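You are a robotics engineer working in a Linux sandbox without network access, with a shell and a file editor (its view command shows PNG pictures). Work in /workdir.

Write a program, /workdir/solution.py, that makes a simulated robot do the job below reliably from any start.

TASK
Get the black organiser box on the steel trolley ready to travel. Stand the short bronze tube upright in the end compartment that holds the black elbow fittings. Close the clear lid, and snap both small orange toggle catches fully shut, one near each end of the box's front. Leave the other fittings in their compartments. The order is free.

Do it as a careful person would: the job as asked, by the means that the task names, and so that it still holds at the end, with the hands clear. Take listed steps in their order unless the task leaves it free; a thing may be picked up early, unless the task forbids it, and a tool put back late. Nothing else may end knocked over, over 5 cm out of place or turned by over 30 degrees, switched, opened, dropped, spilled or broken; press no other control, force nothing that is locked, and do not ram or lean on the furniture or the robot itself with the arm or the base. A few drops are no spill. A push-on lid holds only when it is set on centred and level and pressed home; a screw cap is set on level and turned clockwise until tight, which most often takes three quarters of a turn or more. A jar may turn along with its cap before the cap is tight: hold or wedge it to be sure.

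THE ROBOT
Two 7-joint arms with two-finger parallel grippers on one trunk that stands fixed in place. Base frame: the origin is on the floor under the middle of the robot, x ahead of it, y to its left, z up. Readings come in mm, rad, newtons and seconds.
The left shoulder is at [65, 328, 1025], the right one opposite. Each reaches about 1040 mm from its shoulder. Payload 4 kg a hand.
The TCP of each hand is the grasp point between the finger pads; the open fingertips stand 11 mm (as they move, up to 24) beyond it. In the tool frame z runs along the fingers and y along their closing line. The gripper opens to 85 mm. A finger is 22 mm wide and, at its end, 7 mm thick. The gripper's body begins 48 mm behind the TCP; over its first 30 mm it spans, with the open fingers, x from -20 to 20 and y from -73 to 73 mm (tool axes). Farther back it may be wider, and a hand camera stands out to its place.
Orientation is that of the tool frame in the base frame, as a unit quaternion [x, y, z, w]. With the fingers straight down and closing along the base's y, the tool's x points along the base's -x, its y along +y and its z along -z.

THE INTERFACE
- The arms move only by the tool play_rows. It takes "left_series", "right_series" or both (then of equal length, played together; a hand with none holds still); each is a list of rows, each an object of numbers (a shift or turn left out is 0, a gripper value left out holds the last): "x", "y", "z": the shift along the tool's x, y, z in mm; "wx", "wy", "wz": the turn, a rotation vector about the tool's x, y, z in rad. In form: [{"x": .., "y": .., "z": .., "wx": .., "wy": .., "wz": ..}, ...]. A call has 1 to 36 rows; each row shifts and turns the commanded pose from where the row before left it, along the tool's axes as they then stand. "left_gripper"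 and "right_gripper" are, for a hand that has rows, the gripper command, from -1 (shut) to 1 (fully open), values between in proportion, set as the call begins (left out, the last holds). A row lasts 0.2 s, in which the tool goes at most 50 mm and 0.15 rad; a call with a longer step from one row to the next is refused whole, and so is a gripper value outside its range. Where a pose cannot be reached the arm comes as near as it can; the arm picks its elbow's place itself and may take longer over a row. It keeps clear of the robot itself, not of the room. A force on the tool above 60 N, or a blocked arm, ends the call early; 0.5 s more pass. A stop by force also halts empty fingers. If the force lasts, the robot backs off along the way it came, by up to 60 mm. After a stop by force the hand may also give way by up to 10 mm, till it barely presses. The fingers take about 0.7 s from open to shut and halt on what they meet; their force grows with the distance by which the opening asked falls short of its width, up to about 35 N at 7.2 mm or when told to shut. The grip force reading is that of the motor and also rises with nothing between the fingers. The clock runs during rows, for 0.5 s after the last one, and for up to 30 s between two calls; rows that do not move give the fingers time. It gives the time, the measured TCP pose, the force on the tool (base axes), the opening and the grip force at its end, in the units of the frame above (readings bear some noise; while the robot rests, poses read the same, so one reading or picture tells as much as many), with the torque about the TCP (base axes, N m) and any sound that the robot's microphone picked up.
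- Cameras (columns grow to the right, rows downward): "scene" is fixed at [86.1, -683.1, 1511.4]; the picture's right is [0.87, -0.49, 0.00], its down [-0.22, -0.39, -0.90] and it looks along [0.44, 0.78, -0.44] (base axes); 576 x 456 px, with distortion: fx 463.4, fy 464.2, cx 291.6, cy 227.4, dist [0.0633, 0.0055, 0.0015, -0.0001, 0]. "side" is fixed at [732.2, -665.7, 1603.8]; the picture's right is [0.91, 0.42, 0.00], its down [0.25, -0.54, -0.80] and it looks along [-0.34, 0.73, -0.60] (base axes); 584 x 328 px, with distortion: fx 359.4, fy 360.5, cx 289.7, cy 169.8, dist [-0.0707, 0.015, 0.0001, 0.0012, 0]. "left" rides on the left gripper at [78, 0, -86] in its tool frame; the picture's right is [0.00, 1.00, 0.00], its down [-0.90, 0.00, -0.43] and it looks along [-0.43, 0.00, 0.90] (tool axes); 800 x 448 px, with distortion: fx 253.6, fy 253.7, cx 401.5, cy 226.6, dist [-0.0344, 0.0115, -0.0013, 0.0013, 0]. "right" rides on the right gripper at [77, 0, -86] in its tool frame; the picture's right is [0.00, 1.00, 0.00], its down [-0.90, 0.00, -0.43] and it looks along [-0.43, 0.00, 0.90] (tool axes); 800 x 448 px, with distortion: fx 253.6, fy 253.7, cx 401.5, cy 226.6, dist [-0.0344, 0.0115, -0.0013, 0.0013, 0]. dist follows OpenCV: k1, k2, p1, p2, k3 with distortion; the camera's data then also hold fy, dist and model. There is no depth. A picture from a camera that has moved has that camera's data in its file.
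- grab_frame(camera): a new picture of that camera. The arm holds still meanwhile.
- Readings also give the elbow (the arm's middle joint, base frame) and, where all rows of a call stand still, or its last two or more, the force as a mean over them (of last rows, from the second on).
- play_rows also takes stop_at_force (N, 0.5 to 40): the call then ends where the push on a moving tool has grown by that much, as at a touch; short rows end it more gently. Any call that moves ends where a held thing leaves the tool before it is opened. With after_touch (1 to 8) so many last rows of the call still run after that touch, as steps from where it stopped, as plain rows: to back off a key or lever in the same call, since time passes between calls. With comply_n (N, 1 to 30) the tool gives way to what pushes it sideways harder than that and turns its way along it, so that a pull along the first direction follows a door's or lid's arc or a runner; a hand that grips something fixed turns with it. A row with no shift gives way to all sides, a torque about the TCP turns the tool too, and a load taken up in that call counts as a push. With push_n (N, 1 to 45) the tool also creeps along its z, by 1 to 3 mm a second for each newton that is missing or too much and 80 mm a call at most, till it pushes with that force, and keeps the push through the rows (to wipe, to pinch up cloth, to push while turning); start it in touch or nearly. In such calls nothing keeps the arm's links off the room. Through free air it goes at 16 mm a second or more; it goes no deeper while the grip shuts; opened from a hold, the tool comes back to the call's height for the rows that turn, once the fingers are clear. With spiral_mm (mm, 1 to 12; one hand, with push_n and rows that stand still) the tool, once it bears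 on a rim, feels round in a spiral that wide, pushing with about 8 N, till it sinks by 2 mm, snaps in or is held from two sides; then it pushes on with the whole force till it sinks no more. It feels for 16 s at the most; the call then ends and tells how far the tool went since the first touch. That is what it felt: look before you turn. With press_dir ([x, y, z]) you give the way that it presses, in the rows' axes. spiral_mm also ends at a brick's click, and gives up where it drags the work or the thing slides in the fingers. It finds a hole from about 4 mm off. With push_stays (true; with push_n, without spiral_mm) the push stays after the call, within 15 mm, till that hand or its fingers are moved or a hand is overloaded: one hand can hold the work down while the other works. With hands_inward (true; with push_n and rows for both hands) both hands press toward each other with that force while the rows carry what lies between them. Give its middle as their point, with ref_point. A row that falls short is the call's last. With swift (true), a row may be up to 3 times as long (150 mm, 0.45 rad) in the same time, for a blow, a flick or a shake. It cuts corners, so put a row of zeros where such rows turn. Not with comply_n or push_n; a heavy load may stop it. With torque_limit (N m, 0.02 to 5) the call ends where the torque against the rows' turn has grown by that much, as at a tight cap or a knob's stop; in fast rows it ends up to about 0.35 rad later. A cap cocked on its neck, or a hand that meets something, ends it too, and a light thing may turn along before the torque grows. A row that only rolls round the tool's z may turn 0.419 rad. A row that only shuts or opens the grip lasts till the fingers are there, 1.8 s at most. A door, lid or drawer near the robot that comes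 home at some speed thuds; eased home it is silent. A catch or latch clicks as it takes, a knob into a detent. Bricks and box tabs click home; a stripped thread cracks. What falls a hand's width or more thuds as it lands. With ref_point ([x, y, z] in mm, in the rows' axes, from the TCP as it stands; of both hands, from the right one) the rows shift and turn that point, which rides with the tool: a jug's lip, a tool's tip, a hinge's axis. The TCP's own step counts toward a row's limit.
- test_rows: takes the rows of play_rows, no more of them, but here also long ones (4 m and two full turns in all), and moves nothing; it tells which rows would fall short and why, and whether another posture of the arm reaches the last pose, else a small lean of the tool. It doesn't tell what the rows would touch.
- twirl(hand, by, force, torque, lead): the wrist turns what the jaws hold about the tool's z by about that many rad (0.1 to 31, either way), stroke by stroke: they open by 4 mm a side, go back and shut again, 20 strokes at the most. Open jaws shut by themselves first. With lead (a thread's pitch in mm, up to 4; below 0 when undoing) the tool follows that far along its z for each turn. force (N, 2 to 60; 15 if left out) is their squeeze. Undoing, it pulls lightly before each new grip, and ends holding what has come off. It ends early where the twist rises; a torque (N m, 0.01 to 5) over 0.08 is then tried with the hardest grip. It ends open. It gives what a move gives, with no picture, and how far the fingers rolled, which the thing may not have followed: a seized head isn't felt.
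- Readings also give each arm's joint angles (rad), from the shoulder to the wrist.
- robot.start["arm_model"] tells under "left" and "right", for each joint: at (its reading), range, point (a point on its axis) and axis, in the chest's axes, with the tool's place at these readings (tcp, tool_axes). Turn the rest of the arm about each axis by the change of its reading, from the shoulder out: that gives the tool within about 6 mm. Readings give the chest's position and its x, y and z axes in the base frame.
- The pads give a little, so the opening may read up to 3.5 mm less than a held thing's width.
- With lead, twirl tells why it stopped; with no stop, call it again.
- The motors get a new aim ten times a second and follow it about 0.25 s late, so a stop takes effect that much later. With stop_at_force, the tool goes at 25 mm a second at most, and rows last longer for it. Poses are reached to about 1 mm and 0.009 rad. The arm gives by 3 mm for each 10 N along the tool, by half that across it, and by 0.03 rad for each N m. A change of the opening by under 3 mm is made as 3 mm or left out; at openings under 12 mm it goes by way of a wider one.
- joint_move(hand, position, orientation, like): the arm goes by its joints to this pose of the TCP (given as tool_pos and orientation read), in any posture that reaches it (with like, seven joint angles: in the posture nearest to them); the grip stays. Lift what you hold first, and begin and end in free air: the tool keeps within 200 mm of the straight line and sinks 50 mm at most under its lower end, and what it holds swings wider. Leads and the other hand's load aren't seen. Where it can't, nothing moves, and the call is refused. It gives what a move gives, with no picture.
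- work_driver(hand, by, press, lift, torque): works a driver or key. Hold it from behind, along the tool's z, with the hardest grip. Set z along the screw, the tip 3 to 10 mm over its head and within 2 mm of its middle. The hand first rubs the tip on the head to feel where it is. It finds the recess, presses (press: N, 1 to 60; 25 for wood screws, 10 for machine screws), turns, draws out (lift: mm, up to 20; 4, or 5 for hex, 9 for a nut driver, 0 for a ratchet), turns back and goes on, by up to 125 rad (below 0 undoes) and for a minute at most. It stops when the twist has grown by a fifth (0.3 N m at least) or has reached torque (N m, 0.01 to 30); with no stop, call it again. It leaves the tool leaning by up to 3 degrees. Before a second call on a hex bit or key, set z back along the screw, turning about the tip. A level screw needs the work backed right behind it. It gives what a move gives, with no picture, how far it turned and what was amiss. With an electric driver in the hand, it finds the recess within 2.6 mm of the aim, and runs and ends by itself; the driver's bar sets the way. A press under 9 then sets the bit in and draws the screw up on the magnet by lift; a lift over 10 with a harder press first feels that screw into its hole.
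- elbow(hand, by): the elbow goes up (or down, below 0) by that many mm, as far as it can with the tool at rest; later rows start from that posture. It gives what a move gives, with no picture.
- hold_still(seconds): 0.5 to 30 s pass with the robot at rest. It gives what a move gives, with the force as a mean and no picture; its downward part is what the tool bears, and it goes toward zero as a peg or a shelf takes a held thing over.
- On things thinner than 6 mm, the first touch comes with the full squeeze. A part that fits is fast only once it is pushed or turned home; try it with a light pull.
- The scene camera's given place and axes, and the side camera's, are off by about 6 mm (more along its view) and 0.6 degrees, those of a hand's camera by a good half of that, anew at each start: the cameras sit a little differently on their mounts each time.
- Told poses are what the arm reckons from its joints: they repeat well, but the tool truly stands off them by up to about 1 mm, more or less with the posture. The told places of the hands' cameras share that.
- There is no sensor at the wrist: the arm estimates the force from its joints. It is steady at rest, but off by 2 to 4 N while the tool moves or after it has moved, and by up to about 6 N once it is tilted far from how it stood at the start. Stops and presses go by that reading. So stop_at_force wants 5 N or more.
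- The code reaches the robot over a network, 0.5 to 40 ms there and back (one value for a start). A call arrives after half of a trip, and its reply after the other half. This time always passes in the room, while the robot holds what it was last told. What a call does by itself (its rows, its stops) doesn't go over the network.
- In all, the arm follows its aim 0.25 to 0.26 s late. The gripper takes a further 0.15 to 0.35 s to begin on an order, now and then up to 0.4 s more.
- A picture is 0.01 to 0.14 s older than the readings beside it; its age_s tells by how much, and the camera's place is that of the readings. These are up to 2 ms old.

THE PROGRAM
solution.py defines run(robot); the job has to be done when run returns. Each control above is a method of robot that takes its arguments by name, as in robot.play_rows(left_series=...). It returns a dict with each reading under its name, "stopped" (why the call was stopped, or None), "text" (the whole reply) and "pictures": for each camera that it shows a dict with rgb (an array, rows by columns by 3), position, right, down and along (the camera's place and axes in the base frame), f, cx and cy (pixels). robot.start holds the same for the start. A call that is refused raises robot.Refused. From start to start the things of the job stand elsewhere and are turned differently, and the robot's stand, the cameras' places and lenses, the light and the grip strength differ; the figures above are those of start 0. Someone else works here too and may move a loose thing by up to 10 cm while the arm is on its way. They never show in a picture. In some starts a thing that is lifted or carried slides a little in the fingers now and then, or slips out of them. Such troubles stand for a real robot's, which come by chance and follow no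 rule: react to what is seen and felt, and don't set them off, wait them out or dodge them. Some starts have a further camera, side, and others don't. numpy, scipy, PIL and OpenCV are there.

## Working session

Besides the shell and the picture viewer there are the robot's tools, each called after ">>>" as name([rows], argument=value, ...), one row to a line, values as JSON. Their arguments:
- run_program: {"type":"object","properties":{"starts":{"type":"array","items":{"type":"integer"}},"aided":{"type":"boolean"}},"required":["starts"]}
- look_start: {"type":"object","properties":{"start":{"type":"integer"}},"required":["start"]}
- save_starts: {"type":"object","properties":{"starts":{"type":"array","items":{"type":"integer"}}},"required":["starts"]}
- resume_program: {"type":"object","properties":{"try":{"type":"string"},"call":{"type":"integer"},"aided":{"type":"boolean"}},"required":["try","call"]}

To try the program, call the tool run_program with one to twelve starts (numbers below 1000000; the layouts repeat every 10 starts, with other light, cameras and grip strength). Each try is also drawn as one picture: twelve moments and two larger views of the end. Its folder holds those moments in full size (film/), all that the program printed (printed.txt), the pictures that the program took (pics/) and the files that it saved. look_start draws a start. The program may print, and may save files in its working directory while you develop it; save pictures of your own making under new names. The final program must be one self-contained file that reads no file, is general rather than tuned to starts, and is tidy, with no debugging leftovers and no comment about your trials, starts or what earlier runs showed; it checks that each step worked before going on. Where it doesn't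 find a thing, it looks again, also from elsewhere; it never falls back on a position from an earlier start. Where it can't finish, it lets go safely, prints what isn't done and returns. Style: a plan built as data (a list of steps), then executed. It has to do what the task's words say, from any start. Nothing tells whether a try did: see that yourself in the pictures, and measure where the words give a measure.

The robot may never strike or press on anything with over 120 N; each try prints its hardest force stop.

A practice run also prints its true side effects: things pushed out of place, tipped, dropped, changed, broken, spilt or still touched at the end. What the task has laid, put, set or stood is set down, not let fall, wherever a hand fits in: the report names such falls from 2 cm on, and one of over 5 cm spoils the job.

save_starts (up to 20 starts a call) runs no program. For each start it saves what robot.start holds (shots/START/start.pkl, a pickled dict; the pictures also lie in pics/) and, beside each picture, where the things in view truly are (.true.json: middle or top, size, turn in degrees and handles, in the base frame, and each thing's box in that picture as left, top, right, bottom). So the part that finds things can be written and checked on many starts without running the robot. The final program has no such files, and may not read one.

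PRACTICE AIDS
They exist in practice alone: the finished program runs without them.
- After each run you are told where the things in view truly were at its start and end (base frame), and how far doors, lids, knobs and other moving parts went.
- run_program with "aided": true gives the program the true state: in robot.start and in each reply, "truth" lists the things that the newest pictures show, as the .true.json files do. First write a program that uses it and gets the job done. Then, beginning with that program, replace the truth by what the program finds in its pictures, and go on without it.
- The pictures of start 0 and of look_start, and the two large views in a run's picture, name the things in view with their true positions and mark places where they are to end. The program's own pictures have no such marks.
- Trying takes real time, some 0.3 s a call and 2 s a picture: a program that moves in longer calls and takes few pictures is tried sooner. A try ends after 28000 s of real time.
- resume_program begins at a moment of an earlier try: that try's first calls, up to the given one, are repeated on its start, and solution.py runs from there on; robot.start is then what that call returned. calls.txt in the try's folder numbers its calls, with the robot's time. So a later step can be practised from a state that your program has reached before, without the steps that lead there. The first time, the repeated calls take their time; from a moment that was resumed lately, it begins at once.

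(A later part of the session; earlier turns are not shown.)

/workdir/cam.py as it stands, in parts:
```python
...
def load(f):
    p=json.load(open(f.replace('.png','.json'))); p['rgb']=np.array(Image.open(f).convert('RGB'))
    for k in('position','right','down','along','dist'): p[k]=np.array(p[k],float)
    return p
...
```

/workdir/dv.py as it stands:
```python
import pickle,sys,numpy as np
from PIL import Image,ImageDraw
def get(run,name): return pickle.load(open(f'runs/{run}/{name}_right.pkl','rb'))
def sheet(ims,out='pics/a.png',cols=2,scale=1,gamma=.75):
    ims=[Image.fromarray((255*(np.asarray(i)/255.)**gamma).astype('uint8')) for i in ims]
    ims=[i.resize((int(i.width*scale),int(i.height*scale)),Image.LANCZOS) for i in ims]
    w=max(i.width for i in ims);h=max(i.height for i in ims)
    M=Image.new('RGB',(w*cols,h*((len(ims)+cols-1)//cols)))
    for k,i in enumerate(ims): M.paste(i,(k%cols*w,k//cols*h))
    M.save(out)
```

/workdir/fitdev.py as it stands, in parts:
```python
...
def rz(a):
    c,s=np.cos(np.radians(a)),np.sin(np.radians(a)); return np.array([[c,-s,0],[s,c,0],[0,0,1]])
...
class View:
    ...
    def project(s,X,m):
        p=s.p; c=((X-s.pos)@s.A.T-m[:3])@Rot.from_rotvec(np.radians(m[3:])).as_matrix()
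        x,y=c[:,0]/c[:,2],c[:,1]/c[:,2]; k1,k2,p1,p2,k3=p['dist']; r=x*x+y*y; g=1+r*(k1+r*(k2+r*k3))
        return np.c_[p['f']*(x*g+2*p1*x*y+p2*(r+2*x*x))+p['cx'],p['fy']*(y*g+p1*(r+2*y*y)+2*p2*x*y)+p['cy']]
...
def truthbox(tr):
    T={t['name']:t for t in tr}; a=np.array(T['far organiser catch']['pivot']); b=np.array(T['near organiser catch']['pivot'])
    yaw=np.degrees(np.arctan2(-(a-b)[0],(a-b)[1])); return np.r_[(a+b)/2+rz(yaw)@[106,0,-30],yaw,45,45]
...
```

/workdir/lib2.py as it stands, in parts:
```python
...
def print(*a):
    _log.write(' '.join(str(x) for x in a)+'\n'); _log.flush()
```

```bash
cd /workdir; python3 - <<'E'
import pickle,numpy as np
s=pickle.load(open('shots/3/start.pkl','rb'))
print(s.keys()); print(s['arm_model']['right']); print(s['text'][:1500])
E
head -c 3000 runs/007_start7/log.txt; grep -h -o "stop=[^j]*" runs/*/log.txt runs/*/printed.txt | sort | uniq -c; nproc
```

```text
dict_keys(['stopped', 'text', 'time_s', 'left_tool_pos', 'left_orientation', 'left_force', 'left_moment', 'left_opening', 'left_finger_force', 'left_joint angles', 'left_elbow', 'right_tool_pos', 'right_orientation', 'right_force', 'right_moment', 'right_opening', 'right_finger_force', 'right_joint angles', 'right_elbow', 'chest position', 'chest axes', 'pictures', 'arm_model'])
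{'at': [1.409, -0.12881, 1.29503, 1.62176, 0.12392, 1.55491, 3.02361], 'range': [[-3.05433, 3.05433], [-2.19911, 2.19911], [-3.05433, 3.05433], [0.03491, 2.53073], [-3.05433, 3.05433], [-2.04204, 2.04204], [-3.05433, 3.05433]], 'point': [[60.0, -330.0, -128.4], [65.3, -330.9, 0.0], [67.2, -358.6, 208.6], [62.2, -379.0, 418.1], [268.4, -348.1, 415.6], [373.5, -335.4, 414.0], [373.6, -335.3, 246.5]], 'axis': [[0.0, 0.0, 1.0], [-0.9869, 0.161, 0.0], [0.0207, 0.1268, -0.9917], [-0.1151, 0.9856, 0.1236], [-0.9929, -0.1179, 0.0155], [-0.1179, 0.993, 0.0001], [-0.0004, -0.0001, 1.0]], 'slides': [False, False, False, False, False, False, False], 'tcp': [373.6, -335.2, 104.5], 'tool_axes': [[-1.0, -0.0002, -0.0004], [-0.0002, 1.0, 0.0001], [0.0004, 0.0001, -1.0]]}
time_s: 0.0
left_tool_pos: [373.9, 335.0, 1129.4]
left_orientation: [0.0, 1.0, 0.0, 0.001]
left_force: [0.0, 0.0, 0.0]
left_moment: [0.0, 0.0, 0.0]
left_opening: 85.1
left_finger_force: 0.0
left_joint angles: [1.81, -0.471, 1.23, 1.621, 0.445, 1.677, 2.576]
left_elbow: [113.0, 507.9, 1403.0]
right_tool_pos: [373.6, -335.2, 1129.3]
right_orientation: [0.0, 1.0, 0.0, 0.0]
right_force: [0.0, 0.0, 0.0]
right_moment: [0.0, 0.0, 0.0]
right_opening: 85.1
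right_finger_force: 0.0
right_joint angles: [1.408, -0.129, 1.295, 1.621, 0.124, 1.555, 3.023]
right_elbow: [61.9, -379.1, 1443.2]
chest position: [-0.1, -0.0, 1025.1]
chest axes: [[1.0, 0.0, 0.0], [0.0, 1.0, 0.0], [0.0, 0.0, 1.0]]
t=18.6 left aim=[ 300  480 1130] pos=[300.2, 480.6, 1130.3] F=[0.7, 1.1, 1.1] M=[-0.38, 0.06, 0.01] open=85.2 ff=0.1 stop=None j=[-0.28, -0.08, 0.26, 1.66, 0.02, 1.56, 0.19] ["left joints allow a turn about the tool's z of: [2.793, -3.142]"]
t=21.5 right aim=[ 420  -70 1190] pos=[420.9, -69.5, 1189.6] F=[1.1, 0.0, 2.2] M=[-0.16, 0.48, 0.02] open=85.2 ff=0.1 stop=None j=[0.15, 0.05, -0.84, 1.55, 0.57, 1.25, -1.09] ["right joints allow a turn about the tool's z of: [1.92, -4.712]"]
t=24.3 right aim=[ 533.9 -199.9 1110. ] pos=[534.3, -200.5, 1109.5] F=[-0.2, -0.6, 2.5] M=[-0.05, 0.15, 0.11] open=85.2 ff=0.0 stop=None j=[-0.42, 0.22, -0.65, 1.54, -0.12, 1.05, 0.61] ["right joints allow a turn about the tool's z of: [3.84, -3.491]"]
t=27.9 right aim=[ 536.1  -59.9 1110. ] pos=[537.1, -60.0, 1109.9] F=[1.3, -1.1, 1.2] M=[0.2, 0.44, -0.05] open=85.2 ff=0.0 stop=None j=[0.71, 0.51, -0.07, 1.06, 0.47, 1.54, -1.5] ["right joints allow a turn about the tool's z of: [1.745, -4.887]"]
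t=30.5 right aim=[ 475. -129. 1050.] pos=[476.1, -128.9, 1050.5] F=[1.5, 1.6, 3.1] M=[-0.24, 0.87, -0.13] open=85.2 ff=0.0 stop=None j=[0.84, 0.08, -0.06, 2.25, 1.47, 0.72, -2.07] ["right joints allow a turn about the tool's z of: [0.873, -5.061]"]
t=33.2 right aim=[ 518.4 -229.7 1070. ] pos=[519.0, -230.3, 1070.2] F=[1.2, -0.1, 2.5] M=[0.03, 0.67, 0.12] open=85.2 ff=0.0 stop=None j=[0.49, 0.06, 0.18, 1.86, 0.23, 0.74, -0.47] ["right joints allow a turn about the tool's z of: [2.618, -3.491]"]
t=35.6 right aim=[ 521.6  -29.7 1090. ] pos=[522.6, -29.5, 1090.2] F=[0.7, 0.1, 2.4] M=[-0.1, 0.52, 0.05] open=85.2 ff=0.0 stop=None j=[0.78, 0.3, 0.0, 1.48, 0.44, 1.01, -0.96] ["right joints allow a turn about the tool's z of: [2.269, -4.363]"]
t=38.1 right aim=[ 505.   195.4 1052.5] pos=[506.8, 195.9, 1052.5] F=[0.0, -0.4, 2.0] M=[0.07, 0.39, 0.09] open=48.4 ff=0.0 stop=None j=[1.01, 0.69, -0.05, 0.98, 0.47, 1.16, -1.0] ["right joints allow a turn about the tool's z of: [2.618, -4.189]"]
t=40.1 right aim=[505.  195.4 959.5] pos=[506.9, 195.6, 959.4] F=[0.7, -0.2, 2.0] M=[-0.06, 0.55, -0.05] open=48.4 ff=0.2 stop=None j=[1.03, 0.74, -0.02, 1.18, 0.51, 0.93, -1.11] ["right joints allow a turn about the tool's z of: [2.793, -4.538]"]
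t=41.5 right aim=None pos=[507.2, 195.3, 959.5] F=[0.7, -0.2, 2.0] M=[-0.05, 0.56, -0.05] open=0.0 ff=26.2 stop=None j=[1.03, 0.74, -0.02, 1.18, 0.51, 0.93, -1.11] ["right joints allow a turn about the tool's z of: [2.793, -4.538]"]
t=43.0 right aim=None pos=[507.2, 195.3, 959.5] F=[0.7, -0.3, 2.0] M=[-0.05, 0.54, -0.05] open=48.0 ff=0.1 stop=None j=[1.03, 0.74, -0.02, 1.18, 0.51, 0.93, -1.11] ["right joints allow a turn about the tool's z of: [2.793, -4.538]"]
t=43.7 right aim=[505.  195.4 956. ] pos=[507.3, 195.0, 955.9] F=[-0.2, -0.2, 2.1] M=[-0.02, 0.42, 0.03] open=48.0 ff=0.0 stop=None j=[1.03, 0.74, -0.01, 1.18, 0.51, 0.92, -1.12] ["right joints allow a turn about the tool's z of: [2.793, -4.538]"]
t=45.4 right aim=None pos=[507.2, 195.0, 956.2] F=[-0.2,     323 stop=None 
      2 stop=stopped in row 10 (right hand): the force on the tool changed by as much as was asked; the commanded pose now lies on the row's line, as far along as the tool got 
      1 stop=stopped in row 12 (right hand): the force on the tool changed by as much as was asked; the commanded pose now lies on the row's line, as far along as the tool got 
      1 stop=stopped in row 6 (right hand): the force on the tool changed by as much as was asked; the commanded pose now lies on the row's line, as far along as the tool got 
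      1 stop=stopped in row 7 (right hand): the force on the tool changed by as much as was asked; the commanded pose now lies on the row's line, as far along as the tool got 
2
```

```bash
cd /workdir; cat > t2.py <<'E'
import numpy as np,cv2,pickle
from dv import *
from fitdev import *
D,X=pickle.load(open('dims.pkl','rb'))
def lidp(b,a,rho,n,y):
    a=np.radians(a); rho,y=np.broadcast_arrays(rho,y)
    return np.c_[112-rho*np.cos(a)+n*np.sin(a),y,46+rho*np.sin(a)+n*np.cos(a)]@rz(b[3]).T+b[:3]
ims=[]
for k,s in enumerate((1,2,4,5,7,9)):
    x=X[k]
    for n,a in(('v0',75),('l0',75),('l3',0),('l4',0)):
        if s not in(2,9): continue
        p,tr,_,_=get(f'007_start{s}',n); v=View(p); b=truthbox(tr)
        im=cv2.resize(np.clip(v.rgb,0,255).astype('u1'),None,fx=1.5,fy=1.5,interpolation=cv2.INTER_CUBIC)
        for nn,col in((0,(255,0,0)),(13,(0,200,0))):
            P=np.vstack([lidp(b,a,np.linspace(0,224,12),nn,y) for y in(-167,167)]+[lidp(b,a,224,nn,np.linspace(-167,167,14))])
            for u in v.project(P,x[6:]): cv2.circle(im,tuple(int(round(1.5*w+.25)) for w in u),1,col,-1)
        ims.append(im[:430,200:1050])
sheet(ims,gamma=1.3)
E
python3 t2.py
```

```text
(no output)
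```

View /workdir/pics/a.png

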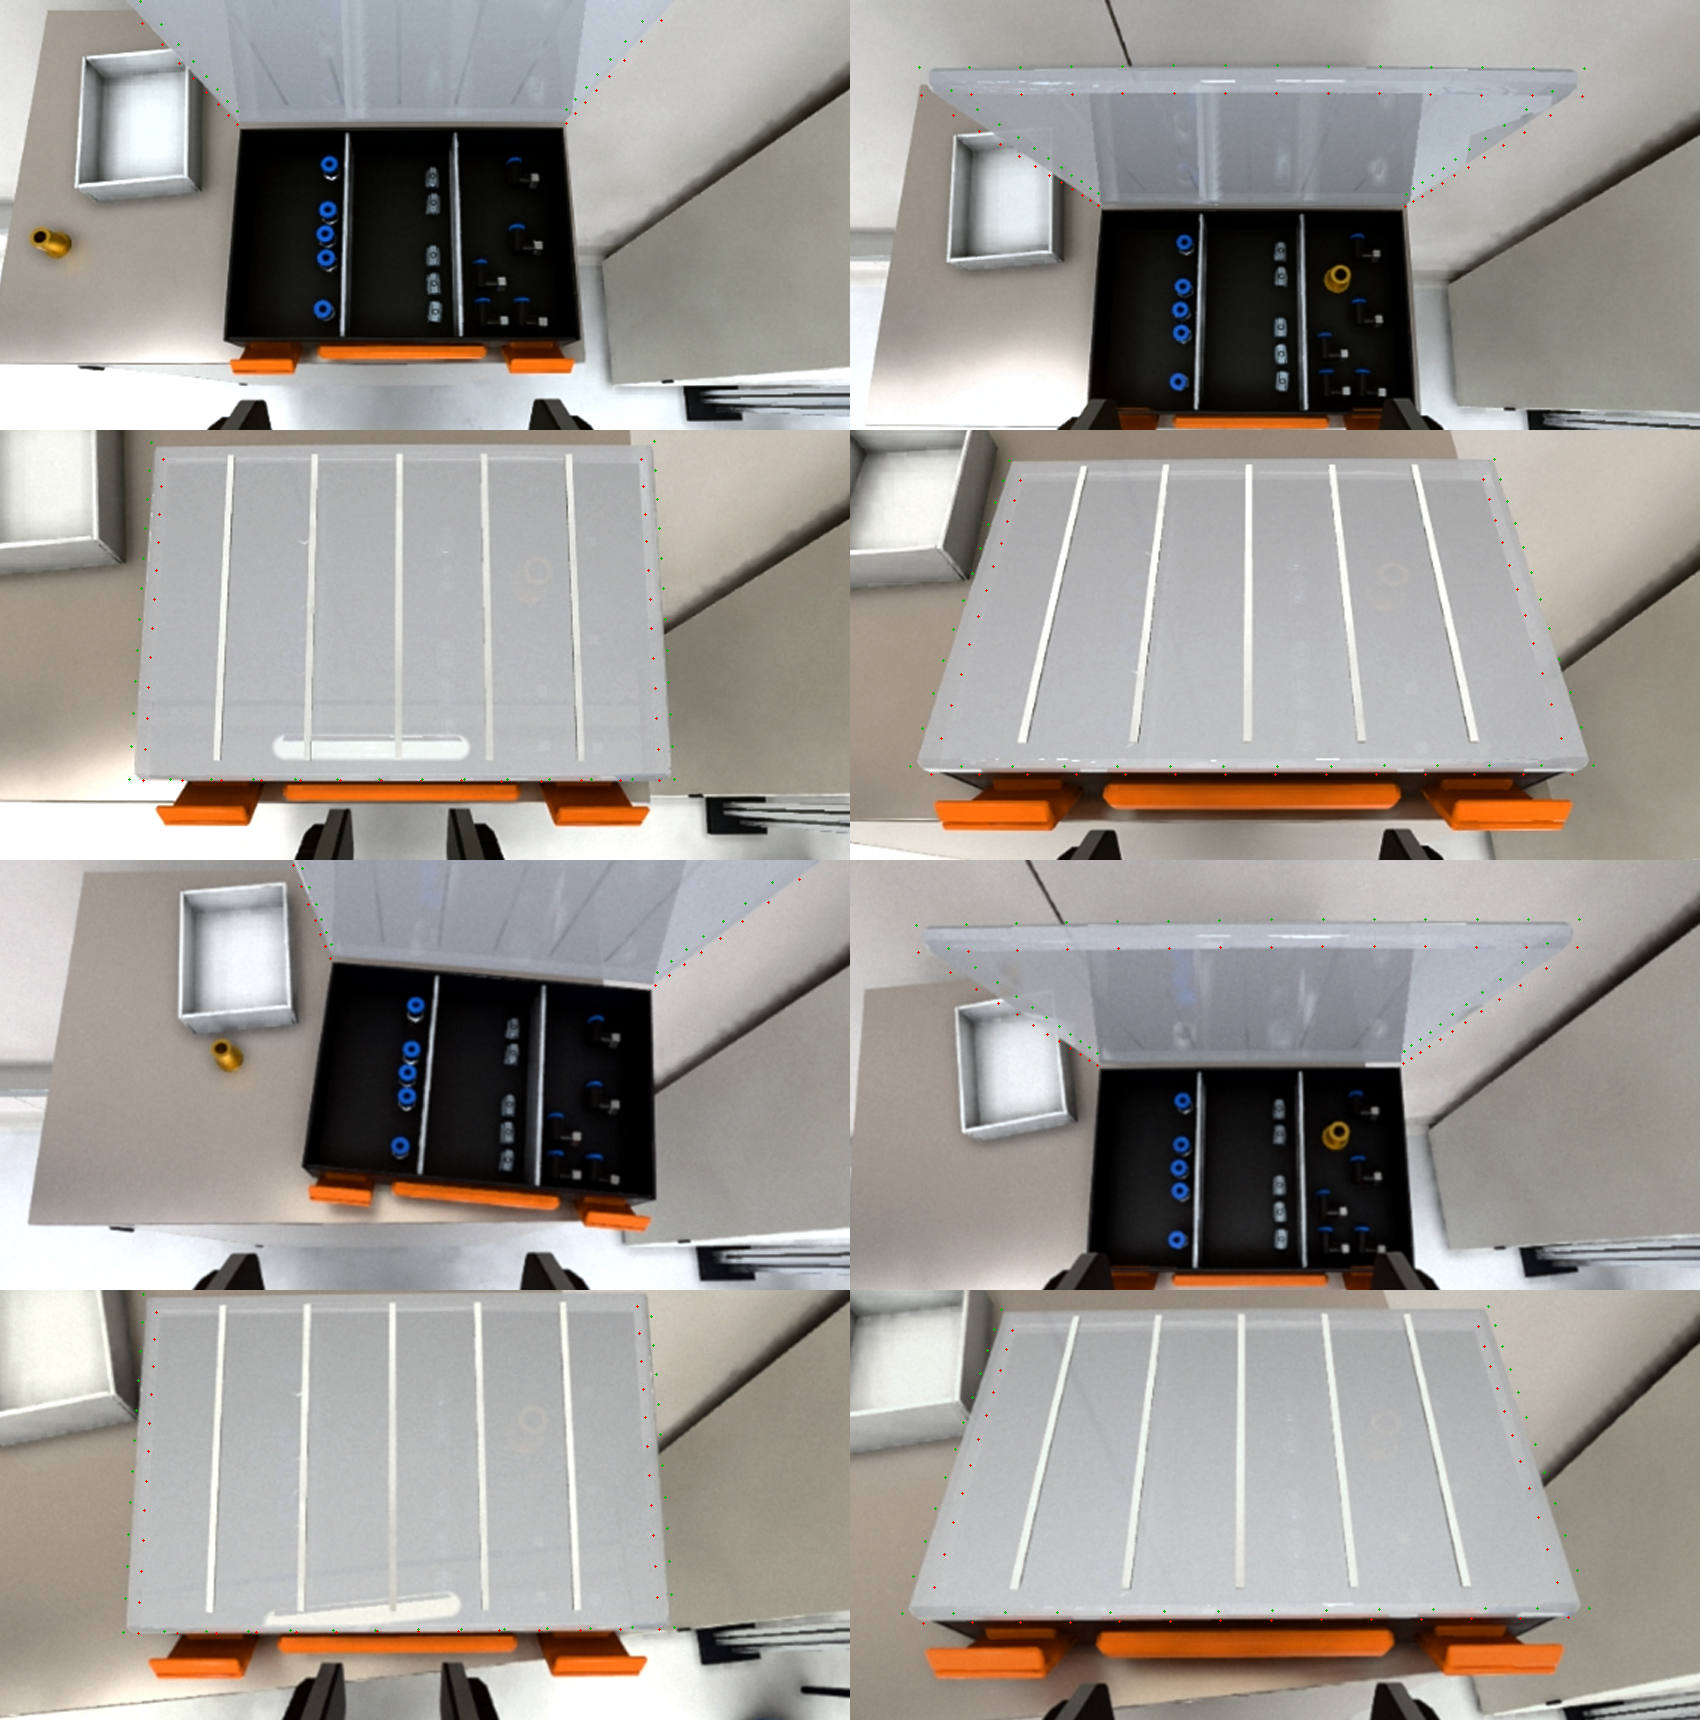

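```bash
mkdir -p /workdir/src; cd /workdir/src; cat > a_model.py <<'E'
"""Get the organiser box ready to travel: tube in with the elbows, lid closed, both catches snapped.

Lengths are in mm and angles in degrees. The box frame has its origin under the middle of the box,
x toward the hinge, y to the left and z up. Sides are -1 for the right end and +1 for the left.
"""
import itertools
from collections import namedtuple

import cv2
import numpy as np
from scipy.ndimage import map_coordinates
from scipy.optimize import least_squares
from scipy.spatial import ConvexHull, cKDTree
from scipy.spatial.transform import Rotation

RIGHT, LEFT = -1, 1
HANDS = {RIGHT: 'right', LEFT: 'left'}
UP = np.array([0., 0., 1.])

# The organiser, as (x, y, z) extents in its own frame; catch and lid parts about their pivots.
BODY = (-109.8, 108.9), (-164.4, 164.4), (0, 44.1)
HANDLE = (-123.1, -113.3), (-76.3, 76.3), (20.9, 39.8)
CATCH_PLATE = (-13.6, -10.8), (-26.9, 26.9), (-13.4, 35.2)
CATCH_HOOK = (-13.9, 0.4), (-27.9, 27.9), (31.9, 34.9)
CATCH_X, CATCH_Y, CATCH_Z = -106, 125, 30
LID = (-223, 0), (-165, 165), (0, 13)
HINGE = np.array([112., 0., 46.])
LID_TOP, FLOOR, DIVIDER_Y = 60, 4, 54.5

# The tube: a flange at its foot and a narrower barrel.
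TUBE_HEIGHT, FLANGE_RADIUS, BARREL_RADIUS = 22, 14, 10


class Trouble(Exception):
    """Something did not go as planned; the message says what."""


# ---------------------------------------------------------------------------------------- geometry

def turn(axis, degrees):
    return Rotation.from_euler(axis, degrees, degrees=True).as_matrix()


def heading(yaw):
    return turn('z', yaw)[:, 0]


def aim(yaw, tilt, roll=0):
    """Tool axes with the fingers leaning from straight down toward the heading yaw, camera ahead."""
    return turn('z', yaw) @ turn('y', -tilt) @ np.diag([1., -1., -1.]) @ turn('z', roll)


def finger_reach(opening):
    """How far the fingertips stand beyond the TCP; they swing forward on their links as they close."""
    return np.sqrt(57.5 ** 2 - (opening / 2 - 5.7) ** 2) - 33


def tips_at(point, axes, opening=0):
    """The tool pose that puts the middle between the fingertips on a point."""
    return point - finger_reach(opening) * axes[:, 2], axes


def shifted(pose, shift):
    return pose[0] + shift, pose[1]


def corners(extents):
    return np.array(list(itertools.product(*extents)), float)


def filled(extents, spacing=5):
    return corners([np.linspace(a, b, int(np.ceil((b - a) / spacing)) + 1) for a, b in extents])


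def hand_balls(opening):
    """The gripper as balls (x, y, z, radius) about the middle between its fingertips."""
    balls = [(0, 0, -95, 24), (0, 0, -140, 42), (0, 0, -200, 48)]
    balls += [(76, y, -122, 21) for y in (-15, 15)]
    for side in (-1, 1):
        balls += [(x, side * (opening / 2 + 3.5), z, 4) for x in (-7, 0, 7) for z in (-4, -12, -20, -28, -36)]
        balls += [(0, side * (opening / 2 + out), z, r) for out, z, r in ((8, -48, 13), (16, -64, 16))]
        balls.append((0, side * 48, -92, 21))
    return np.array(balls)


def clearance(obstacles, tips, axes, opening):
    """The least gap between the gripper and a tree of obstacle points."""
    balls = hand_balls(opening)
    return np.min(obstacles.query(tips + balls[:, :3] @ axes.T)[0] - balls[:, 3])


class Box:
    """The organiser's pose and shape. The state is x, y, z, yaw and the angles of the two catches."""

    def __init__(self, state):
        self.state = np.array(state, float)
        self.origin, self.yaw = self.state[:3], self.state[3]
        self.axes = turn('z', self.yaw)
        self.catch = {RIGHT: self.state[4], LEFT: self.state[5]}

    def world(self, points):
        return self.origin + np.asarray(points, float) @ self.axes.T

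    def at(self, x, y, z):
        return self.world((x, y, z))

    def local(self, points):
        return (points - self.origin) @ self.axes

    def on_lid(self, angle, points):
        return self.world(HINGE + np.asarray(points, float) @ turn('y', angle).T)

    def on_catch(self, side, angle, points):
        return self.world(np.asarray(points, float) @ turn('y', -angle).T + (CATCH_X, side * CATCH_Y, CATCH_Z))

    def orange_parts(self, sample=corners):
        return [self.world(sample(HANDLE))] + [self.on_catch(side, self.catch[side], sample(part))
                                               for side in HANDS for part in (CATCH_PLATE, CATCH_HOOK)]

    def contains(self, point):
        x, y, _ = self.local(point)
        return abs(x) < BODY[0][1] and abs(y) < BODY[1][1]

    def solid_points(self, lid_angle):
        """Points on the walls, the dividers, the lid, the handle and the catches."""
        length, width, height = BODY
        walls = [((x, x), width, height) for x in length]
        walls += [(length, (y, y), height) for y in (*width, -DIVIDER_Y, DIVIDER_Y)]
        return np.vstack([self.world(filled(wall)) for wall in walls] + self.orange_parts(filled)
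                         + [self.on_lid(lid_angle, filled(LID))])


E
cat > b_vision.py <<'E'
# ------------------------------------------------------------------------------------------ vision

FINGER_ROW = 245  # the fingers fill the hand camera's picture below this row


class View:
    """A hand camera picture. The mount is the camera's error of place and axes, in its own axes."""

    def __init__(self, picture, mount):
        self.picture = picture
        self.matrix = np.array([[picture['f'], 0, picture['cx']], [0, picture['fy'], picture['cy']], [0, 0, 1.]])
        self.distortion = np.array(picture['dist'], float)
        self.set_mount(mount)
        rgb = picture['rgb'].astype('f4')
        upper = rgb[:FINGER_ROW].reshape(-1, 3)
        white = np.median(upper[upper.mean(1) >= np.percentile(upper.mean(1), 45)], axis=0)
        red, green, blue = cv2.split(cv2.GaussianBlur(rgb * (200 / white), (0, 0), 0.7))
        self.grey, self.warmth = (red + green + blue) / 3, red - blue
        strong = (self.warmth > 0.5 * red) & (self.warmth > 30)
        reddish = green - blue < 0.59 * self.warmth
        self.orange, self.bronze = strong & reddish, strong & ~reddish & (green < red)
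        self.blue = (-self.warmth > 0.55 * blue) & (blue > 70)

    def set_mount(self, mount):
        told = np.array([self.picture[key] for key in ('right', 'down', 'along')]).T
        self.place = np.array(self.picture['position']) + told @ mount[:3]
        self.axes = told @ Rotation.from_rotvec(mount[3:], degrees=True).as_matrix()

    def project(self, points):
        seen = (points - self.place) @ self.axes
        seen[:, 2] = np.maximum(seen[:, 2], 0.3 * np.hypot(seen[:, 0], seen[:, 1]))
        return cv2.projectPoints(seen, np.zeros(3), np.zeros(3), self.matrix, self.distortion)[0][:, 0]

    def at_height(self, pixels, z):
        """Where the rays of these pixels meet the level z."""
        flat = cv2.undistortPoints(np.array(pixels, float).reshape(-1, 1, 2), self.matrix, self.distortion)[:, 0]
        rays = np.c_[flat, np.ones(len(flat))] @ self.axes.T
        return self.place + rays * ((z - self.place[2]) / np.minimum(rays[:, 2], -1e-3))[:, None]

    def shows(self, pixels):
        return np.all((pixels > 3) & (pixels < (self.grey.shape[1] - 4, FINGER_ROW)), axis=1)

    def outline(self, solid, spacing):
        """Samples of a convex solid's outline: their weights on its corners, pixels and outward normals."""
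        seen = (solid - self.place) @ self.axes
        hull = ConvexHull(seen[:, :2] / np.maximum(seen[:, 2:], 1)).vertices
        unit, weights, along = np.eye(len(solid)), [], []
        for a, b in zip(hull, np.roll(hull, -1)):
            for share in np.linspace(0, 1, int(np.linalg.norm(solid[a] - solid[b]) / spacing) + 2)[1:-1]:
                weights.append(unit[a] * (1 - share) + unit[b] * share)
                along.append(solid[b] - solid[a])
        weights = np.array(weights)
        pixels = self.project(weights @ solid)
        tangent = self.project(weights @ solid + 0.01 * np.array(along)) - pixels
        normals = tangent[:, ::-1] * (1, -1) / np.maximum(np.linalg.norm(tangent, axis=1), 1e-9)[:, None]
        keep = self.shows(pixels)
        return weights[keep], pixels[keep], normals[keep]


def sample(image, pixels):
    return map_coordinates(image.astype('f4'), [pixels[..., 1], pixels[..., 0]], order=1, mode='nearest')


def blobs(mask, least):
    """The pixels (column, row) of each patch of a mask that is large enough, largest first."""
    _, labels, stats, _ = cv2.connectedComponentsWithStats(mask.astype('u1'))
    sizes = stats[:, cv2.CC_STAT_AREA]
    return [np.argwhere(labels == k)[:, ::-1] for k in np.argsort(-sizes) if k and sizes[k] >= least]


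def orange_overlap(view, box):
    """How well the box's orange parts, drawn into the picture, cover the orange pixels near them."""
    drawn = np.zeros(view.orange.shape, 'u1')
    for part in box.orange_parts():
        cv2.fillConvexPoly(drawn, cv2.convexHull(np.round(view.project(part)).astype('i4')), 1)
    near = view.orange & (cv2.dilate(drawn, np.ones((25, 25), 'u1')) > 0)
    return np.sum(near & (drawn > 0)) / max(np.sum(near | (drawn > 0)), 1)


def guess_box(view, table=None):
    """A rough box from the pair of orange patches that best passes for the catches, or None.

    Their known distance apart gives the height of the trolley's top, if that is not known yet.
    """
    guesses = []
    for pair in itertools.combinations([patch.mean(0) for patch in blobs(view.orange, 40)[:6]], 2):
        rays = view.at_height(pair, view.place[2] - 1) - view.place
        right, left = view.place + rays[np.argsort(rays[:, 1])] * 2 * CATCH_Y / np.linalg.norm(rays[0] - rays[1])
        yaw = np.degrees(np.arctan2(right[0] - left[0], left[1] - right[1]))
        origin = (right + left) / 2 + turn('z', yaw) @ (121, 0, -38)
        if table is None or abs(origin[2] - table) < 30:
            origin[2] = origin[2] if table is None else table
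            guesses += [Box([*origin, yaw, *angles]) for angles in itertools.product((0, 22, 45, 68), repeat=2)]
    best = max(guesses, key=lambda box: orange_overlap(view, box), default=None)
    return best if best and orange_overlap(view, best) > 0.3 else None


def find_edges(view, solid, dark, reach):
    """The picture's edges within reach of a dark or orange solid's outline, and how many were sought."""
    weights, pixels, normals = view.outline(solid, 12 if dark else 6)
    offsets = np.arange(-reach - 2, reach + 2.1, 0.5)
    across = pixels[:, None] + offsets[None, :, None] * normals[:, None]
    grey, warmth, orange = (sample(image, across) for image in (view.grey, view.warmth, view.orange))
    if dark:
        profile, plausible = -grey, (grey[:, :-8] < 70) & (grey[:, 8:] > 85) & (warmth[:, 8:] < 40)
    else:
        profile, plausible = warmth, (orange[:, :-8] > 0.5) & (orange[:, 8:] < 0.5)
    drop, offsets = profile[:, 3:-5] - profile[:, 5:-3], offsets[4:-4]
    score = plausible * drop * (1 - 0.5 * np.abs(offsets) / reach)
    best = np.clip(score.argmax(1), 1, len(offsets) - 2)
    before, peak, after = (drop[np.arange(len(best)), best + k] for k in (-1, 0, 1))
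    offset = offsets[best] + 0.25 * np.clip((after - before) / np.maximum(2 * peak - before - after, 1e-3), -2, 2)
    found = score.max(1) > 10
    return weights[found], (pixels + offset[:, None] * normals)[found], normals[found], len(found)


def fit_box(views, box, mount, calibrate=False, body=True):
    """Fit the box's outline to the pictures; with calibrate, also its height and the camera's mount.

    Returns the box, the mount and the share of the outline that lies on edges of the pictures.
    """
    loose = 1 if calibrate else 1e-3
    spread = np.r_[30, 30, 30 * loose, 10, 30, 30, loose * np.array([1.5, 1.5, 2, 0.18, 0.18, 0.18])]
    start, change = np.r_[box.state, mount], np.zeros(12)

    def pose(change):
        state = start + change * spread
        for view in views:
            view.set_mount(state[6:])
        model = Box(state[:6])
        return [model.world(corners(BODY))] * body + model.orange_parts()

    def misses(change):
        solids = pose(change)
        return np.concatenate([np.sum((view.project(weights @ solids[k]) - pixels) * normals, axis=1)
                               for view, k, weights, pixels, normals, _ in edges if len(pixels)] + [[]])

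    def costs(change):
        miss, scale = misses(change), reach / 4
        return np.r_[np.sign(miss) * scale * np.sqrt(np.log1p((miss / scale) ** 2)), change]

    for reach in (12, 8, 4, 3):
        edges = [(view, k, *find_edges(view, solid, body and k == 0, reach))
                 for k, solid in enumerate(pose(change)) for view in views]
        change = least_squares(costs, change, diff_step=None, max_nfev=8).x
    support = np.sum(np.abs(misses(change)) < 1.5) / max(sum(edge[-1] for edge in edges), 1)
    state = start + change * spread
    return Box(state[:6]), state[6:], support


def lid_covers(view, box):
    """Whether the milky lid hides the dark inside of the box."""
    pixels = view.project(box.world(filled(((-90, 90), (-145, 145), (40, 40)), 10)))
    return np.mean(sample(view.grey, pixels[view.shows(pixels)]) < 70) < 0.05


def lid_angle(views, box):
    """The angle at which the open lid's outline lies best on colour edges."""
    def contrast(angle):
        steps = []
        for view in views:
            _, pixels, normals = view.outline(box.on_lid(angle, corners(LID)), 8)
            inner, outer = pixels - 2 * normals, pixels + 2 * normals
            steps.append(np.clip(sample(view.warmth, outer) - sample(view.warmth, inner), -12, 12))
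        return np.mean(np.concatenate(steps))

    return max(range(15, 106), key=contrast)


def elbow_side(view, box):
    """The end whose blue collars are seen edge-on, as those of lying elbows are, or None."""
    votes = dict.fromkeys(HANDS, 0)
    for patch in blobs(view.blue, 10):
        points = box.local(view.at_height(patch, box.origin[2] + 20))
        x, y, _ = points.mean(0)
        if abs(x) < BODY[0][1] and DIVIDER_Y < abs(y) < BODY[1][1]:
            narrow, wide = np.linalg.eigvalsh(np.cov(points[:, :2].T))
            votes[np.sign(y)] += 1 if wide > 3 * narrow else -1
    best = max(votes, key=votes.get)
    return best if votes[best] > max(votes[-best], 0) else None


def clutter(view, levels):
    """Points at these levels on the rays of all sharp edges, save the tube's: whatever may be in the way."""
    smooth = cv2.GaussianBlur(view.grey, (0, 0), 1)
    slope = np.hypot(cv2.Sobel(smooth, -1, 1, 0), cv2.Sobel(smooth, -1, 0, 1)) / 8
    sharp = (slope > 6) | view.blue
    for patch in blobs(view.bronze, 30):
        tube = cv2.fillConvexPoly(np.zeros(sharp.shape, 'u1'), cv2.convexHull(patch.astype('i4')), 1)
        sharp &= cv2.dilate(tube, np.ones((13, 13), 'u1')) == 0
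    pixels = np.argwhere(sharp[:FINGER_ROW])[:, ::-1]
    return np.vstack([view.at_height(pixels, z) for z in levels]) if len(pixels) else np.empty((0, 3))


E
cd ..; cat src/a_model.py src/b_vision.py > vis.py; cat > t3.py <<'E'
import time
from vis import *
from dv import get,sheet
from fitdev import truthbox
np.set_printoptions(precision=1,suppress=True,linewidth=200)
for s in (1,2,4,5,7,9):
    run=f'007_start{s}'; t0=time.time()
    V=[View(get(run,f'v{k}')[0],np.zeros(6)) for k in range(6)]; tb=truthbox(get(run,'v0')[1])
    g=guess_box(V[0]); t1=time.time()
    b,m,sup=fit_box(V[:4],g,np.zeros(6),True); t2=time.time()
    for v in V: v.set_mount(m)
    print(s,'guess',g.state-tb,round(orange_overlap(V[0],g),2),'fit',b.state-tb,m,round(sup,2),'t',round(t1-t0,1),round(t2-t1,1),'lid',lid_angle(V[:4],b),[lid_angle([v],b) for v in V],lid_covers(V[0],b),[elbow_side(v,b) for v in V],round(time.time()-t2,1))
    for n in('v4','v5','c0','c3','l0','l3','l4'):
        p,tr,_,_=get(run,n); v=View(p,m); tb=truthbox(tr); g=guess_box(v,b.origin[2]); shut=lid_covers(v,g or b)
        bb,_,sup=fit_box([v],g or b,m,body=not shut)
        print('   ',n,g and g.state-tb,shut,bb.state-tb,round(sup,2),lid_angle([v],bb))
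E
python3 t3.py
```

```text
1 guess [-2.8 -0.9  3.4 -0.5  0.   0. ] 0.63 fit [ 0.4  0.5 -0.8 -0.3 -1.2 -0.3] [-1.8  0.3  7.   0.   0.  -0.2] 0.82 t 0.2 0.4 lid 76 [75, 76, 76, 76, 72, 75] False [-1, -1, -1, -1, -1, -1] 1.1
    v4 [-3.7  2.2 -0.8  0.1 23.   0. ] False [ 0.8  0.5 -0.8 -0.3 23.   0. ] 0.87 71
    v5 [-3.1  0.4 -0.8 -0.4  0.   0. ] False [-0.1  0.4 -0.8 -0.3  0.   0. ] 1.0 76
    c0 None False [ 0.6  0.3 -0.8 -0.2 -1.2 -0.3] 1.0 76
    c3 [-3.4  9.8 -0.8 -0.7 23.  23. ] False [ 1.1  0.6 -0.8 -0.3 23.  23. ] 0.8 66
    l0 [-2.5 -1.1 -0.8 -0.4  0.   0. ] False [ 0.2  0.9 -0.8 -0.3  0.   0. ] 1.0 75
    l3 [ -7.2   1.5  -0.8  -0.2 -23.  -23. ] True [ -7.2   1.5  -0.8  -0.2 -23.  -23. ] 0.0 16
    l4 [-5.3  0.5 -0.8 -0.3  0.   0. ] True [-5.3  0.5 -0.8 -0.3  0.   0. ] 0.0 35
2 guess [-0.2  0.5 -8.6 -0.1  0.   0. ] 0.79 fit [-1.4 -0.2  0.1 -0.1 -1.2 -1.1] [ 1.3  1.2 -4.5 -0.3 -0.1  0.1] 0.81 t 0.2 0.4 lid 76 [76, 76, 75, 76, 73, 75] False [-1, -1, -1, -1, -1, -1] 1.3
    v4 [  3.2 -12.1   0.1  -5.1  23.   23. ] False [-1.8 -0.6  0.1  0.  23.  23. ] 0.78 75
    v5 [ 39.2 178.1   0.1 -27.5  23.  -45. ] False [ 29.9 177.    0.1 -24.6  17.5 -45. ] 0.02 36
    c0 None False [-1.2 -0.1  0.1  0.1 -1.2 -1.1] 0.97 75
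    c3 [ 3.  -0.5  0.1 -5.2 23.  23. ] False [-1.3 -0.8  0.1  0.  23.  23. ] 0.8 74
    l0 None False [-1.2 -0.3  0.1  0.  -1.2 -1.1] 1.0 75
    l3 None True [ -0.6  -1.9   0.1  -0.2 -30.3 -28.9] 0.53 39
    l4 None True [ 2.3 -0.7  0.1 -0.1  3.2  4.2] 0.31 26
4 guess [  12.7  -32.9 -159.    -1.6   23.   -23. ] 0.62 fit [  13.1  -41.  -152.2   -1.    10.9  -22.6] [-2.   1.5 -0.4 -0.2 -0.2 -0. ] 0.14 t 0.2 0.3 lid 68 [68, 68, 69, 60, 66, 66] False [-1, -1, -1, -1, -1, -1] 1.3
    v4 None False [  13.4  -34.6 -152.2   -0.    10.9  -22.6] 0.14 66
    v5 None False [  17.5  -41.2 -152.2   -0.7   10.9  -22.6] 0.01 66
    c0 None False [  12.8  -50.  -152.2    0.2   10.9  -22.6] 0.14 104
    c3 None False [  13.4  -35.3 -152.2   -0.    10.9  -22.6] 0.17 66
    l0 None False [   1.1  -50.7 -152.2   -0.2   10.9  -22.6] 0.32 74
    l3 None True [  13.1  -41.  -152.2   -1.    10.9  -22.6] 0.0 69
    l4 None True [  13.1  -41.  -152.2   -1.    10.9  -22.6] 0.0 64
5 guess [  40.1   26.6 -176.3    0.7   23.    23. ] 0.47 fit [  40.8   40.8 -164.4    1.2   -3.9   30.4] [ 1.8 -0.6  0.4  0.1  0.2  0. ] 0.12 t 0.1 0.3 lid 59 [62, 63, 65, 59, 63, 64] False [None, -1, None, None, -1, None] 1.0
    v4 None False [  36.    33.8 -164.4    0.5   -3.9   30.4] 0.03 64
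    v5 None False [  43.3   43.1 -164.4   -0.5   -3.9   30.4] 0.08 63
    c0 None False [  50.2   37.4 -164.4   -0.4   -3.9   30.4] 0.68 72
    c3 None False [  37.7   32.5 -164.4    0.1   -3.9   30.4] 0.03 64
    l0 None False [  32.6   68.8 -164.4   -0.6   -3.9   30.4] 0.29 68
    l3 None True [  17.5   39.2 -164.4   -2.5   -9.7    9. ] 0.12 71
    l4 None True [  40.8   40.8 -164.4    1.2   -3.9   30.4] 0.0 62
7 guess [  29.5  -87.9 -173.    -1.5   23.    23. ] 0.5 fit [  13.7  -91.3 -136.3   -1.6   23.   -12.3] [-2.5  5.6 -1.7 -0.6 -0.1 -0. ] 0.17 t 0.1 0.3 lid 53 [54, 56, 64, 53, 60, 56] False [-1, -1, -1, -1, None, -1] 1.0
    v4 None False [  19.6  -91.7 -136.3   -2.4   23.   -12.3] 0.01 59
    v5 None False [  22.5  -98.9 -136.3   -2.7   23.   -12.3] 0.03 59
    c0 None False [  22.6 -101.4 -136.3   -0.4   23.   -12.3] 0.59 74
    c3 None False [   8.2  -92.  -136.3    7.8   23.   -12.3] 0.01 70
    l0 None False [  45.2  -93.8 -136.3   -0.2   23.   -12.3] 0.56 90
    l3 None True [  13.3  -81.  -136.3   -0.8   35.1  -12.3] 0.05 62
    l4 None True [  13.7  -91.3 -136.3   -1.6   23.   -12.3] 0.0 55
9 guess [ 2.4  5.  -8.   0.4  0.   0. ] 0.78 fit [ 0.1  0.5 -1.3  0.1 -0.3 -0.5] [ 2.8  2.8 -1.9 -0.2  0.2  0.3] 0.82 t 0.2 0.4 lid 76 [76, 76, 75, 76, 80, 77] False [-1, -1, -1, -1, -1, -1] 1.1
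    v4 [-5.3  1.9 -1.3  0.1  0.   0. ] False [-0.6  0.7 -1.3  0.2  0.   0. ] 0.94 82
    v5 [-4.   2.2 -1.3  0.5  0.   0. ] False [ 0.9 -0.7 -1.3  0.2 -1.2  0. ] 0.76 77
    c0 None False [ 0.2  0.1 -1.3  0.2 -0.3 -0.5] 1.0 75
    c3 [  5.7  10.5  -1.3   4.9 -23.    0. ] False [ -0.6   0.4  -1.3   0.2 -47.8   0. ] 0.85 79
    l0 None False [-0.2  0.3 -1.3  0.1 -0.3 -0.5] 1.0 75
    l3 [-5.9  1.5 -1.3  0.1  0.   0. ] True [ -1.    1.3  -1.3   0.1 -15.3 -14.6] 0.71 38
    l4 None True [-0.9  1.3 -1.3  0.4 -2.5 -5.1] 0.33 17
numpy/_core/fromnumeric.py:3860: RuntimeWarning: Mean of empty slice.
  return _methods._mean(a, axis=axis, dtype=dtype,
numpy/_core/_methods.py:144: RuntimeWarning: invalid value encountered in divide
  ret = ret.dtype.type(ret / rcount)
```

```bash
cd /workdir; python3 - <<'E'
import re
s=open('src/b_vision.py').read()
a=s.index('def orange_overlap'); b=s.index('def find_edges')
s=s[:a]+'''def orange_overlap(view, box):
    """How well the box's orange parts, drawn into the picture, agree with its orange pixels."""
    drawn = np.zeros(view.orange.shape, 'u1')
    for part in box.orange_parts():
        cv2.fillConvexPoly(drawn, cv2.convexHull(np.round(view.project(part)).astype('i4')), 1)
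    return np.count_nonzero(drawn & view.orange) / max(np.count_nonzero(drawn | view.orange), 1)


def guess_box(view, table=None):
    """A rough box from the pair of orange patches that best passes for the catches, or None.

    Their known distance apart gives the height of the trolley's top, if that is not known yet.
    """
    guesses = []
    for pair in itertools.combinations([patch.mean(0) for patch in blobs(view.orange, 40)[:6]], 2):
        rays = view.at_height(pair, view.place[2] - 1) - view.place
        rays = rays[np.argsort(rays[:, 1])]
        level = view.place[2] - 2 * CATCH_Y / np.linalg.norm(rays[0] - rays[1]) - CATCH_Z - 7
        if table is not None and abs(level - table) > 30:
            continue
        level = level if table is None else table
        for angles in itertools.product((0, 22, 45, 68), repeat=2):
            own = np.array([Box(np.zeros(6)).on_catch(side, a, (-11, 0, 14)) for side, a in zip(HANDS, angles)])
            seen = view.place + rays * (view.place[2] - level - own[:, 2:])
            yaw = bearing(seen[1] - seen[0]) - bearing(own[1] - own[0])
            guesses.append(Box([*(seen.mean(0) - turn('z', yaw) @ own.mean(0)), yaw, *angles]))
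    best = max(guesses, key=lambda box: orange_overlap(view, box), default=None)
    return best if best and orange_overlap(view, best) > 0.3 else None


'''+s[b:]
open('src/b_vision.py','w').write(s)
s=open('src/a_model.py').read()
s=s.replace('''def aim(''','''def bearing(vector):
    return np.degrees(np.arctan2(vector[1], vector[0]))


def aim(''',1)
open('src/a_model.py','w').write(s)
E
cat src/a_model.py src/b_vision.py | sed 's/^FINGER_ROW = 245/FINGER_ROW = 262/' > vis.py; python3 t3.py 2>&1 | grep -v "c3\|v5"
```

```text
numpy/_core/fromnumeric.py:3860: RuntimeWarning: Mean of empty slice.
  return _methods._mean(a, axis=axis, dtype=dtype,
numpy/_core/_methods.py:144: RuntimeWarning: invalid value encountered in divide
  ret = ret.dtype.type(ret / rcount)
1 guess [-0.   0.   4.5 -0.5  0.   0. ] 0.77 fit [ 0.4  0.5 -0.7 -0.2 -1.5 -1.6] [-1.6  0.2  6.8 -0.   0.  -0.2] 0.75 t 0.2 0.4 lid 76 [75, 76, 76, 76, 71, 76] False [-1, -1, -1, -1, -1, -1] 1.1
    v4 [-1.5  3.9 -0.7  0.2  0.   0. ] False [  0.8   0.6  -0.7  -0.2  -0.2 -25.4] 0.8 70
    c0 None False [ 0.5  0.  -0.7 -0.1 -1.5 -1.6] 1.0 76
    l0 [ 0.8 -1.4 -0.7 -0.4  0.   0. ] False [ 0.   0.8 -0.7 -0.2  0.   0. ] 1.0 76
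    l3 [ -6.7   1.5  -0.7  -0.1 -23.  -23. ] True [ -2.3   0.6  -0.7  -0.2 -34.9 -34.9] 0.79 15
    l4 [-1.8 -0.  -0.7 -0.2  0.   0. ] True [-1.7  0.  -0.7 -0.8  8.5 -8.2] 0.85 15
2 guess [ 2.9  0.3 -7.4 -0.1  0.   0. ] 0.72 fit [-1.4 -0.2  0.3 -0.1 -1.5 -1.2] [ 1.5  1.1 -4.7 -0.3 -0.1  0.1] 0.77 t 0.2 0.4 lid 76 [76, 76, 75, 76, 73, 77] False [-1, -1, -1, -1, -1, -1] 1.3
    v4 [  5.1 -11.    0.3  -5.1  23.   23. ] False [-1.1 -0.7  0.3 -0.2  2.8  0.7] 0.7 69
    c0 None False [-1.1 -0.2  0.3  0.1 -1.5 -1.2] 0.97 75
    l0 None False [-1.2 -0.2  0.3  0.  -1.5 -1.2] 1.0 75
    l3 None True [-1.5 -0.5  0.3 -0.1 -1.1 -1.9] 0.65 63
    l4 None True [-1.9 -0.7  0.3 -0.  -2.9 -3.1] 0.27 19
4 guess [  14.4  -33.2 -158.3   -0.9   23.   -23. ] 0.39 fit [  15.   -44.  -142.5   -1.7   16.6  -23. ] [ 1.3 -0.3  0.9  0.1  0.1  0. ] 0.17 t 0.2 0.4 lid 18 [66, 15, 66, 18, 64, 65] False [-1, -1, -1, -1, -1, -1] 1.2
    v4 None False [  -2.6  -36.9 -142.5   -0.3   17.   -33.1] 0.41 68
    c0 None False [  14.7  -51.5 -142.5    0.1   16.6  -23. ] 0.17 75
    l0 None False [   2.4  -54.  -142.5   -0.1   16.6  -23. ] 0.31 73
    l3 None True [  -3.8  -38.1 -142.5    0.   -33.2  -33. ] 0.48 72
    l4 None True [  15.   -44.  -142.5   -1.7   16.6  -23. ] 0.0 15
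5 guess [  44.4   26.4 -174.8    0.4    0.    23. ] 0.38 fit [  40.6   40.9 -164.     1.2   -4.    30.3] [ 1.6 -0.5  0.4  0.1  0.2  0. ] 0.12 t 0.1 0.3 lid 59 [62, 62, 65, 59, 63, 64] False [None, -1, None, None, -1, None] 1.1
    v4 None False [  36.3   34.2 -164.     0.5   -4.    30.3] 0.02 64
    c0 None False [  50.    37.3 -164.    -0.4   -4.    30.3] 0.62 72
    l0 None False [  47.6   70.3 -164.    -0.4   -4.    30.3] 0.1 64
    l3 None True [   6.4   39.8 -164.    -1.7  -23.4  -19.9] 0.33 73
    l4 None True [  33.    51.1 -164.    -0.6  -23.9   34.4] 0.32 63
7 guess [  29.1  -86.1 -172.3    0.9   23.   -45. ] 0.21 fit [   5.3  -92.8 -143.4    0.8   21.7  -37.1] [-2.5  7.4 -1.9 -0.9  0.  -0.1] 0.17 t 0.1 0.3 lid 16 [56, 66, 33, 16, 63, 64] False [-1, -1, -1, -1, None, -1] 1.0
    v4 None False [ -11.   -91.2 -143.4   -5.3   21.7  -37.1] 0.04 16
    c0 None False [  20.6 -105.9 -143.4   -0.4   21.7  -37.1] 0.53 75
    l0 None False [   5.3  -92.6 -143.4   -0.4   21.7  -37.1] 0.23 102
    l3 None True [ -18.3  -88.  -143.4   -0.3  103.4  -29.7] 0.42 69
    l4 None True [  11.  -106.1 -143.4   -0.1   -8.1  -23.9] 0.28 57
9 guess [ 5.8  3.7 -6.9  0.4  0.   0. ] 0.72 fit [ 0.1  0.5 -0.9  0.1 -0.3 -0.4] [ 2.9  2.9 -2.2 -0.1  0.2  0.3] 0.77 t 0.2 0.4 lid 76 [76, 76, 75, 76, 80, 77] False [-1, -1, -1, -1, -1, -1] 1.0
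    v4 [-2.9  3.1 -0.9  0.1  0.   0. ] False [  1.2   0.6  -0.9   0.4 -33.1 -24.5] 0.66 75
    c0 None False [ 0.1  0.  -0.9  0.2 -0.3 -0.4] 1.0 75
    l0 None False [-0.2  0.3 -0.9  0.1 -0.3 -0.4] 1.0 75
    l3 [-3.2  1.3 -0.9  0.1  0.   0. ] True [-0.9  0.7 -0.9 -0.  -2.8 -2. ] 0.76 17
    l4 None True [-0.7  0.9 -0.9  0.  -2.4 -2. ] 0.51 16
```

```bash
cd /workdir; cat > t4.py <<'E'
from vis import *
from dv import get,sheet
ims=[]
for s,n in ((4,'v0'),(5,'v0'),(7,'v0'),(2,'l4'),(9,'l4'),(2,'l3')):
    p=get(f'007_start{s}',n)[0]; v=View(p,np.zeros(6)); im=p['rgb'].copy(); im[v.orange]=(255,0,255); im[v.bronze]=(0,255,0); im[v.blue]=(0,255,255)
    print([(len(b),b.mean(0).round()) for b in blobs(v.orange,40)])
    ims.append(im)
sheet(ims)
E
python3 t4.py
```

```text
[(2034, array([334., 242.])), (797, array([459., 250.]))]
[(2508, array([482., 196.])), (904, array([365., 207.]))]
[(2435, array([410., 209.])), (887, array([528., 214.]))]
[(11465, array([402., 245.]))]
[(8359, array([339., 236.])), (2812, array([554., 238.]))]
[(3703, array([345., 244.])), (1666, array([527., 249.]))]
```

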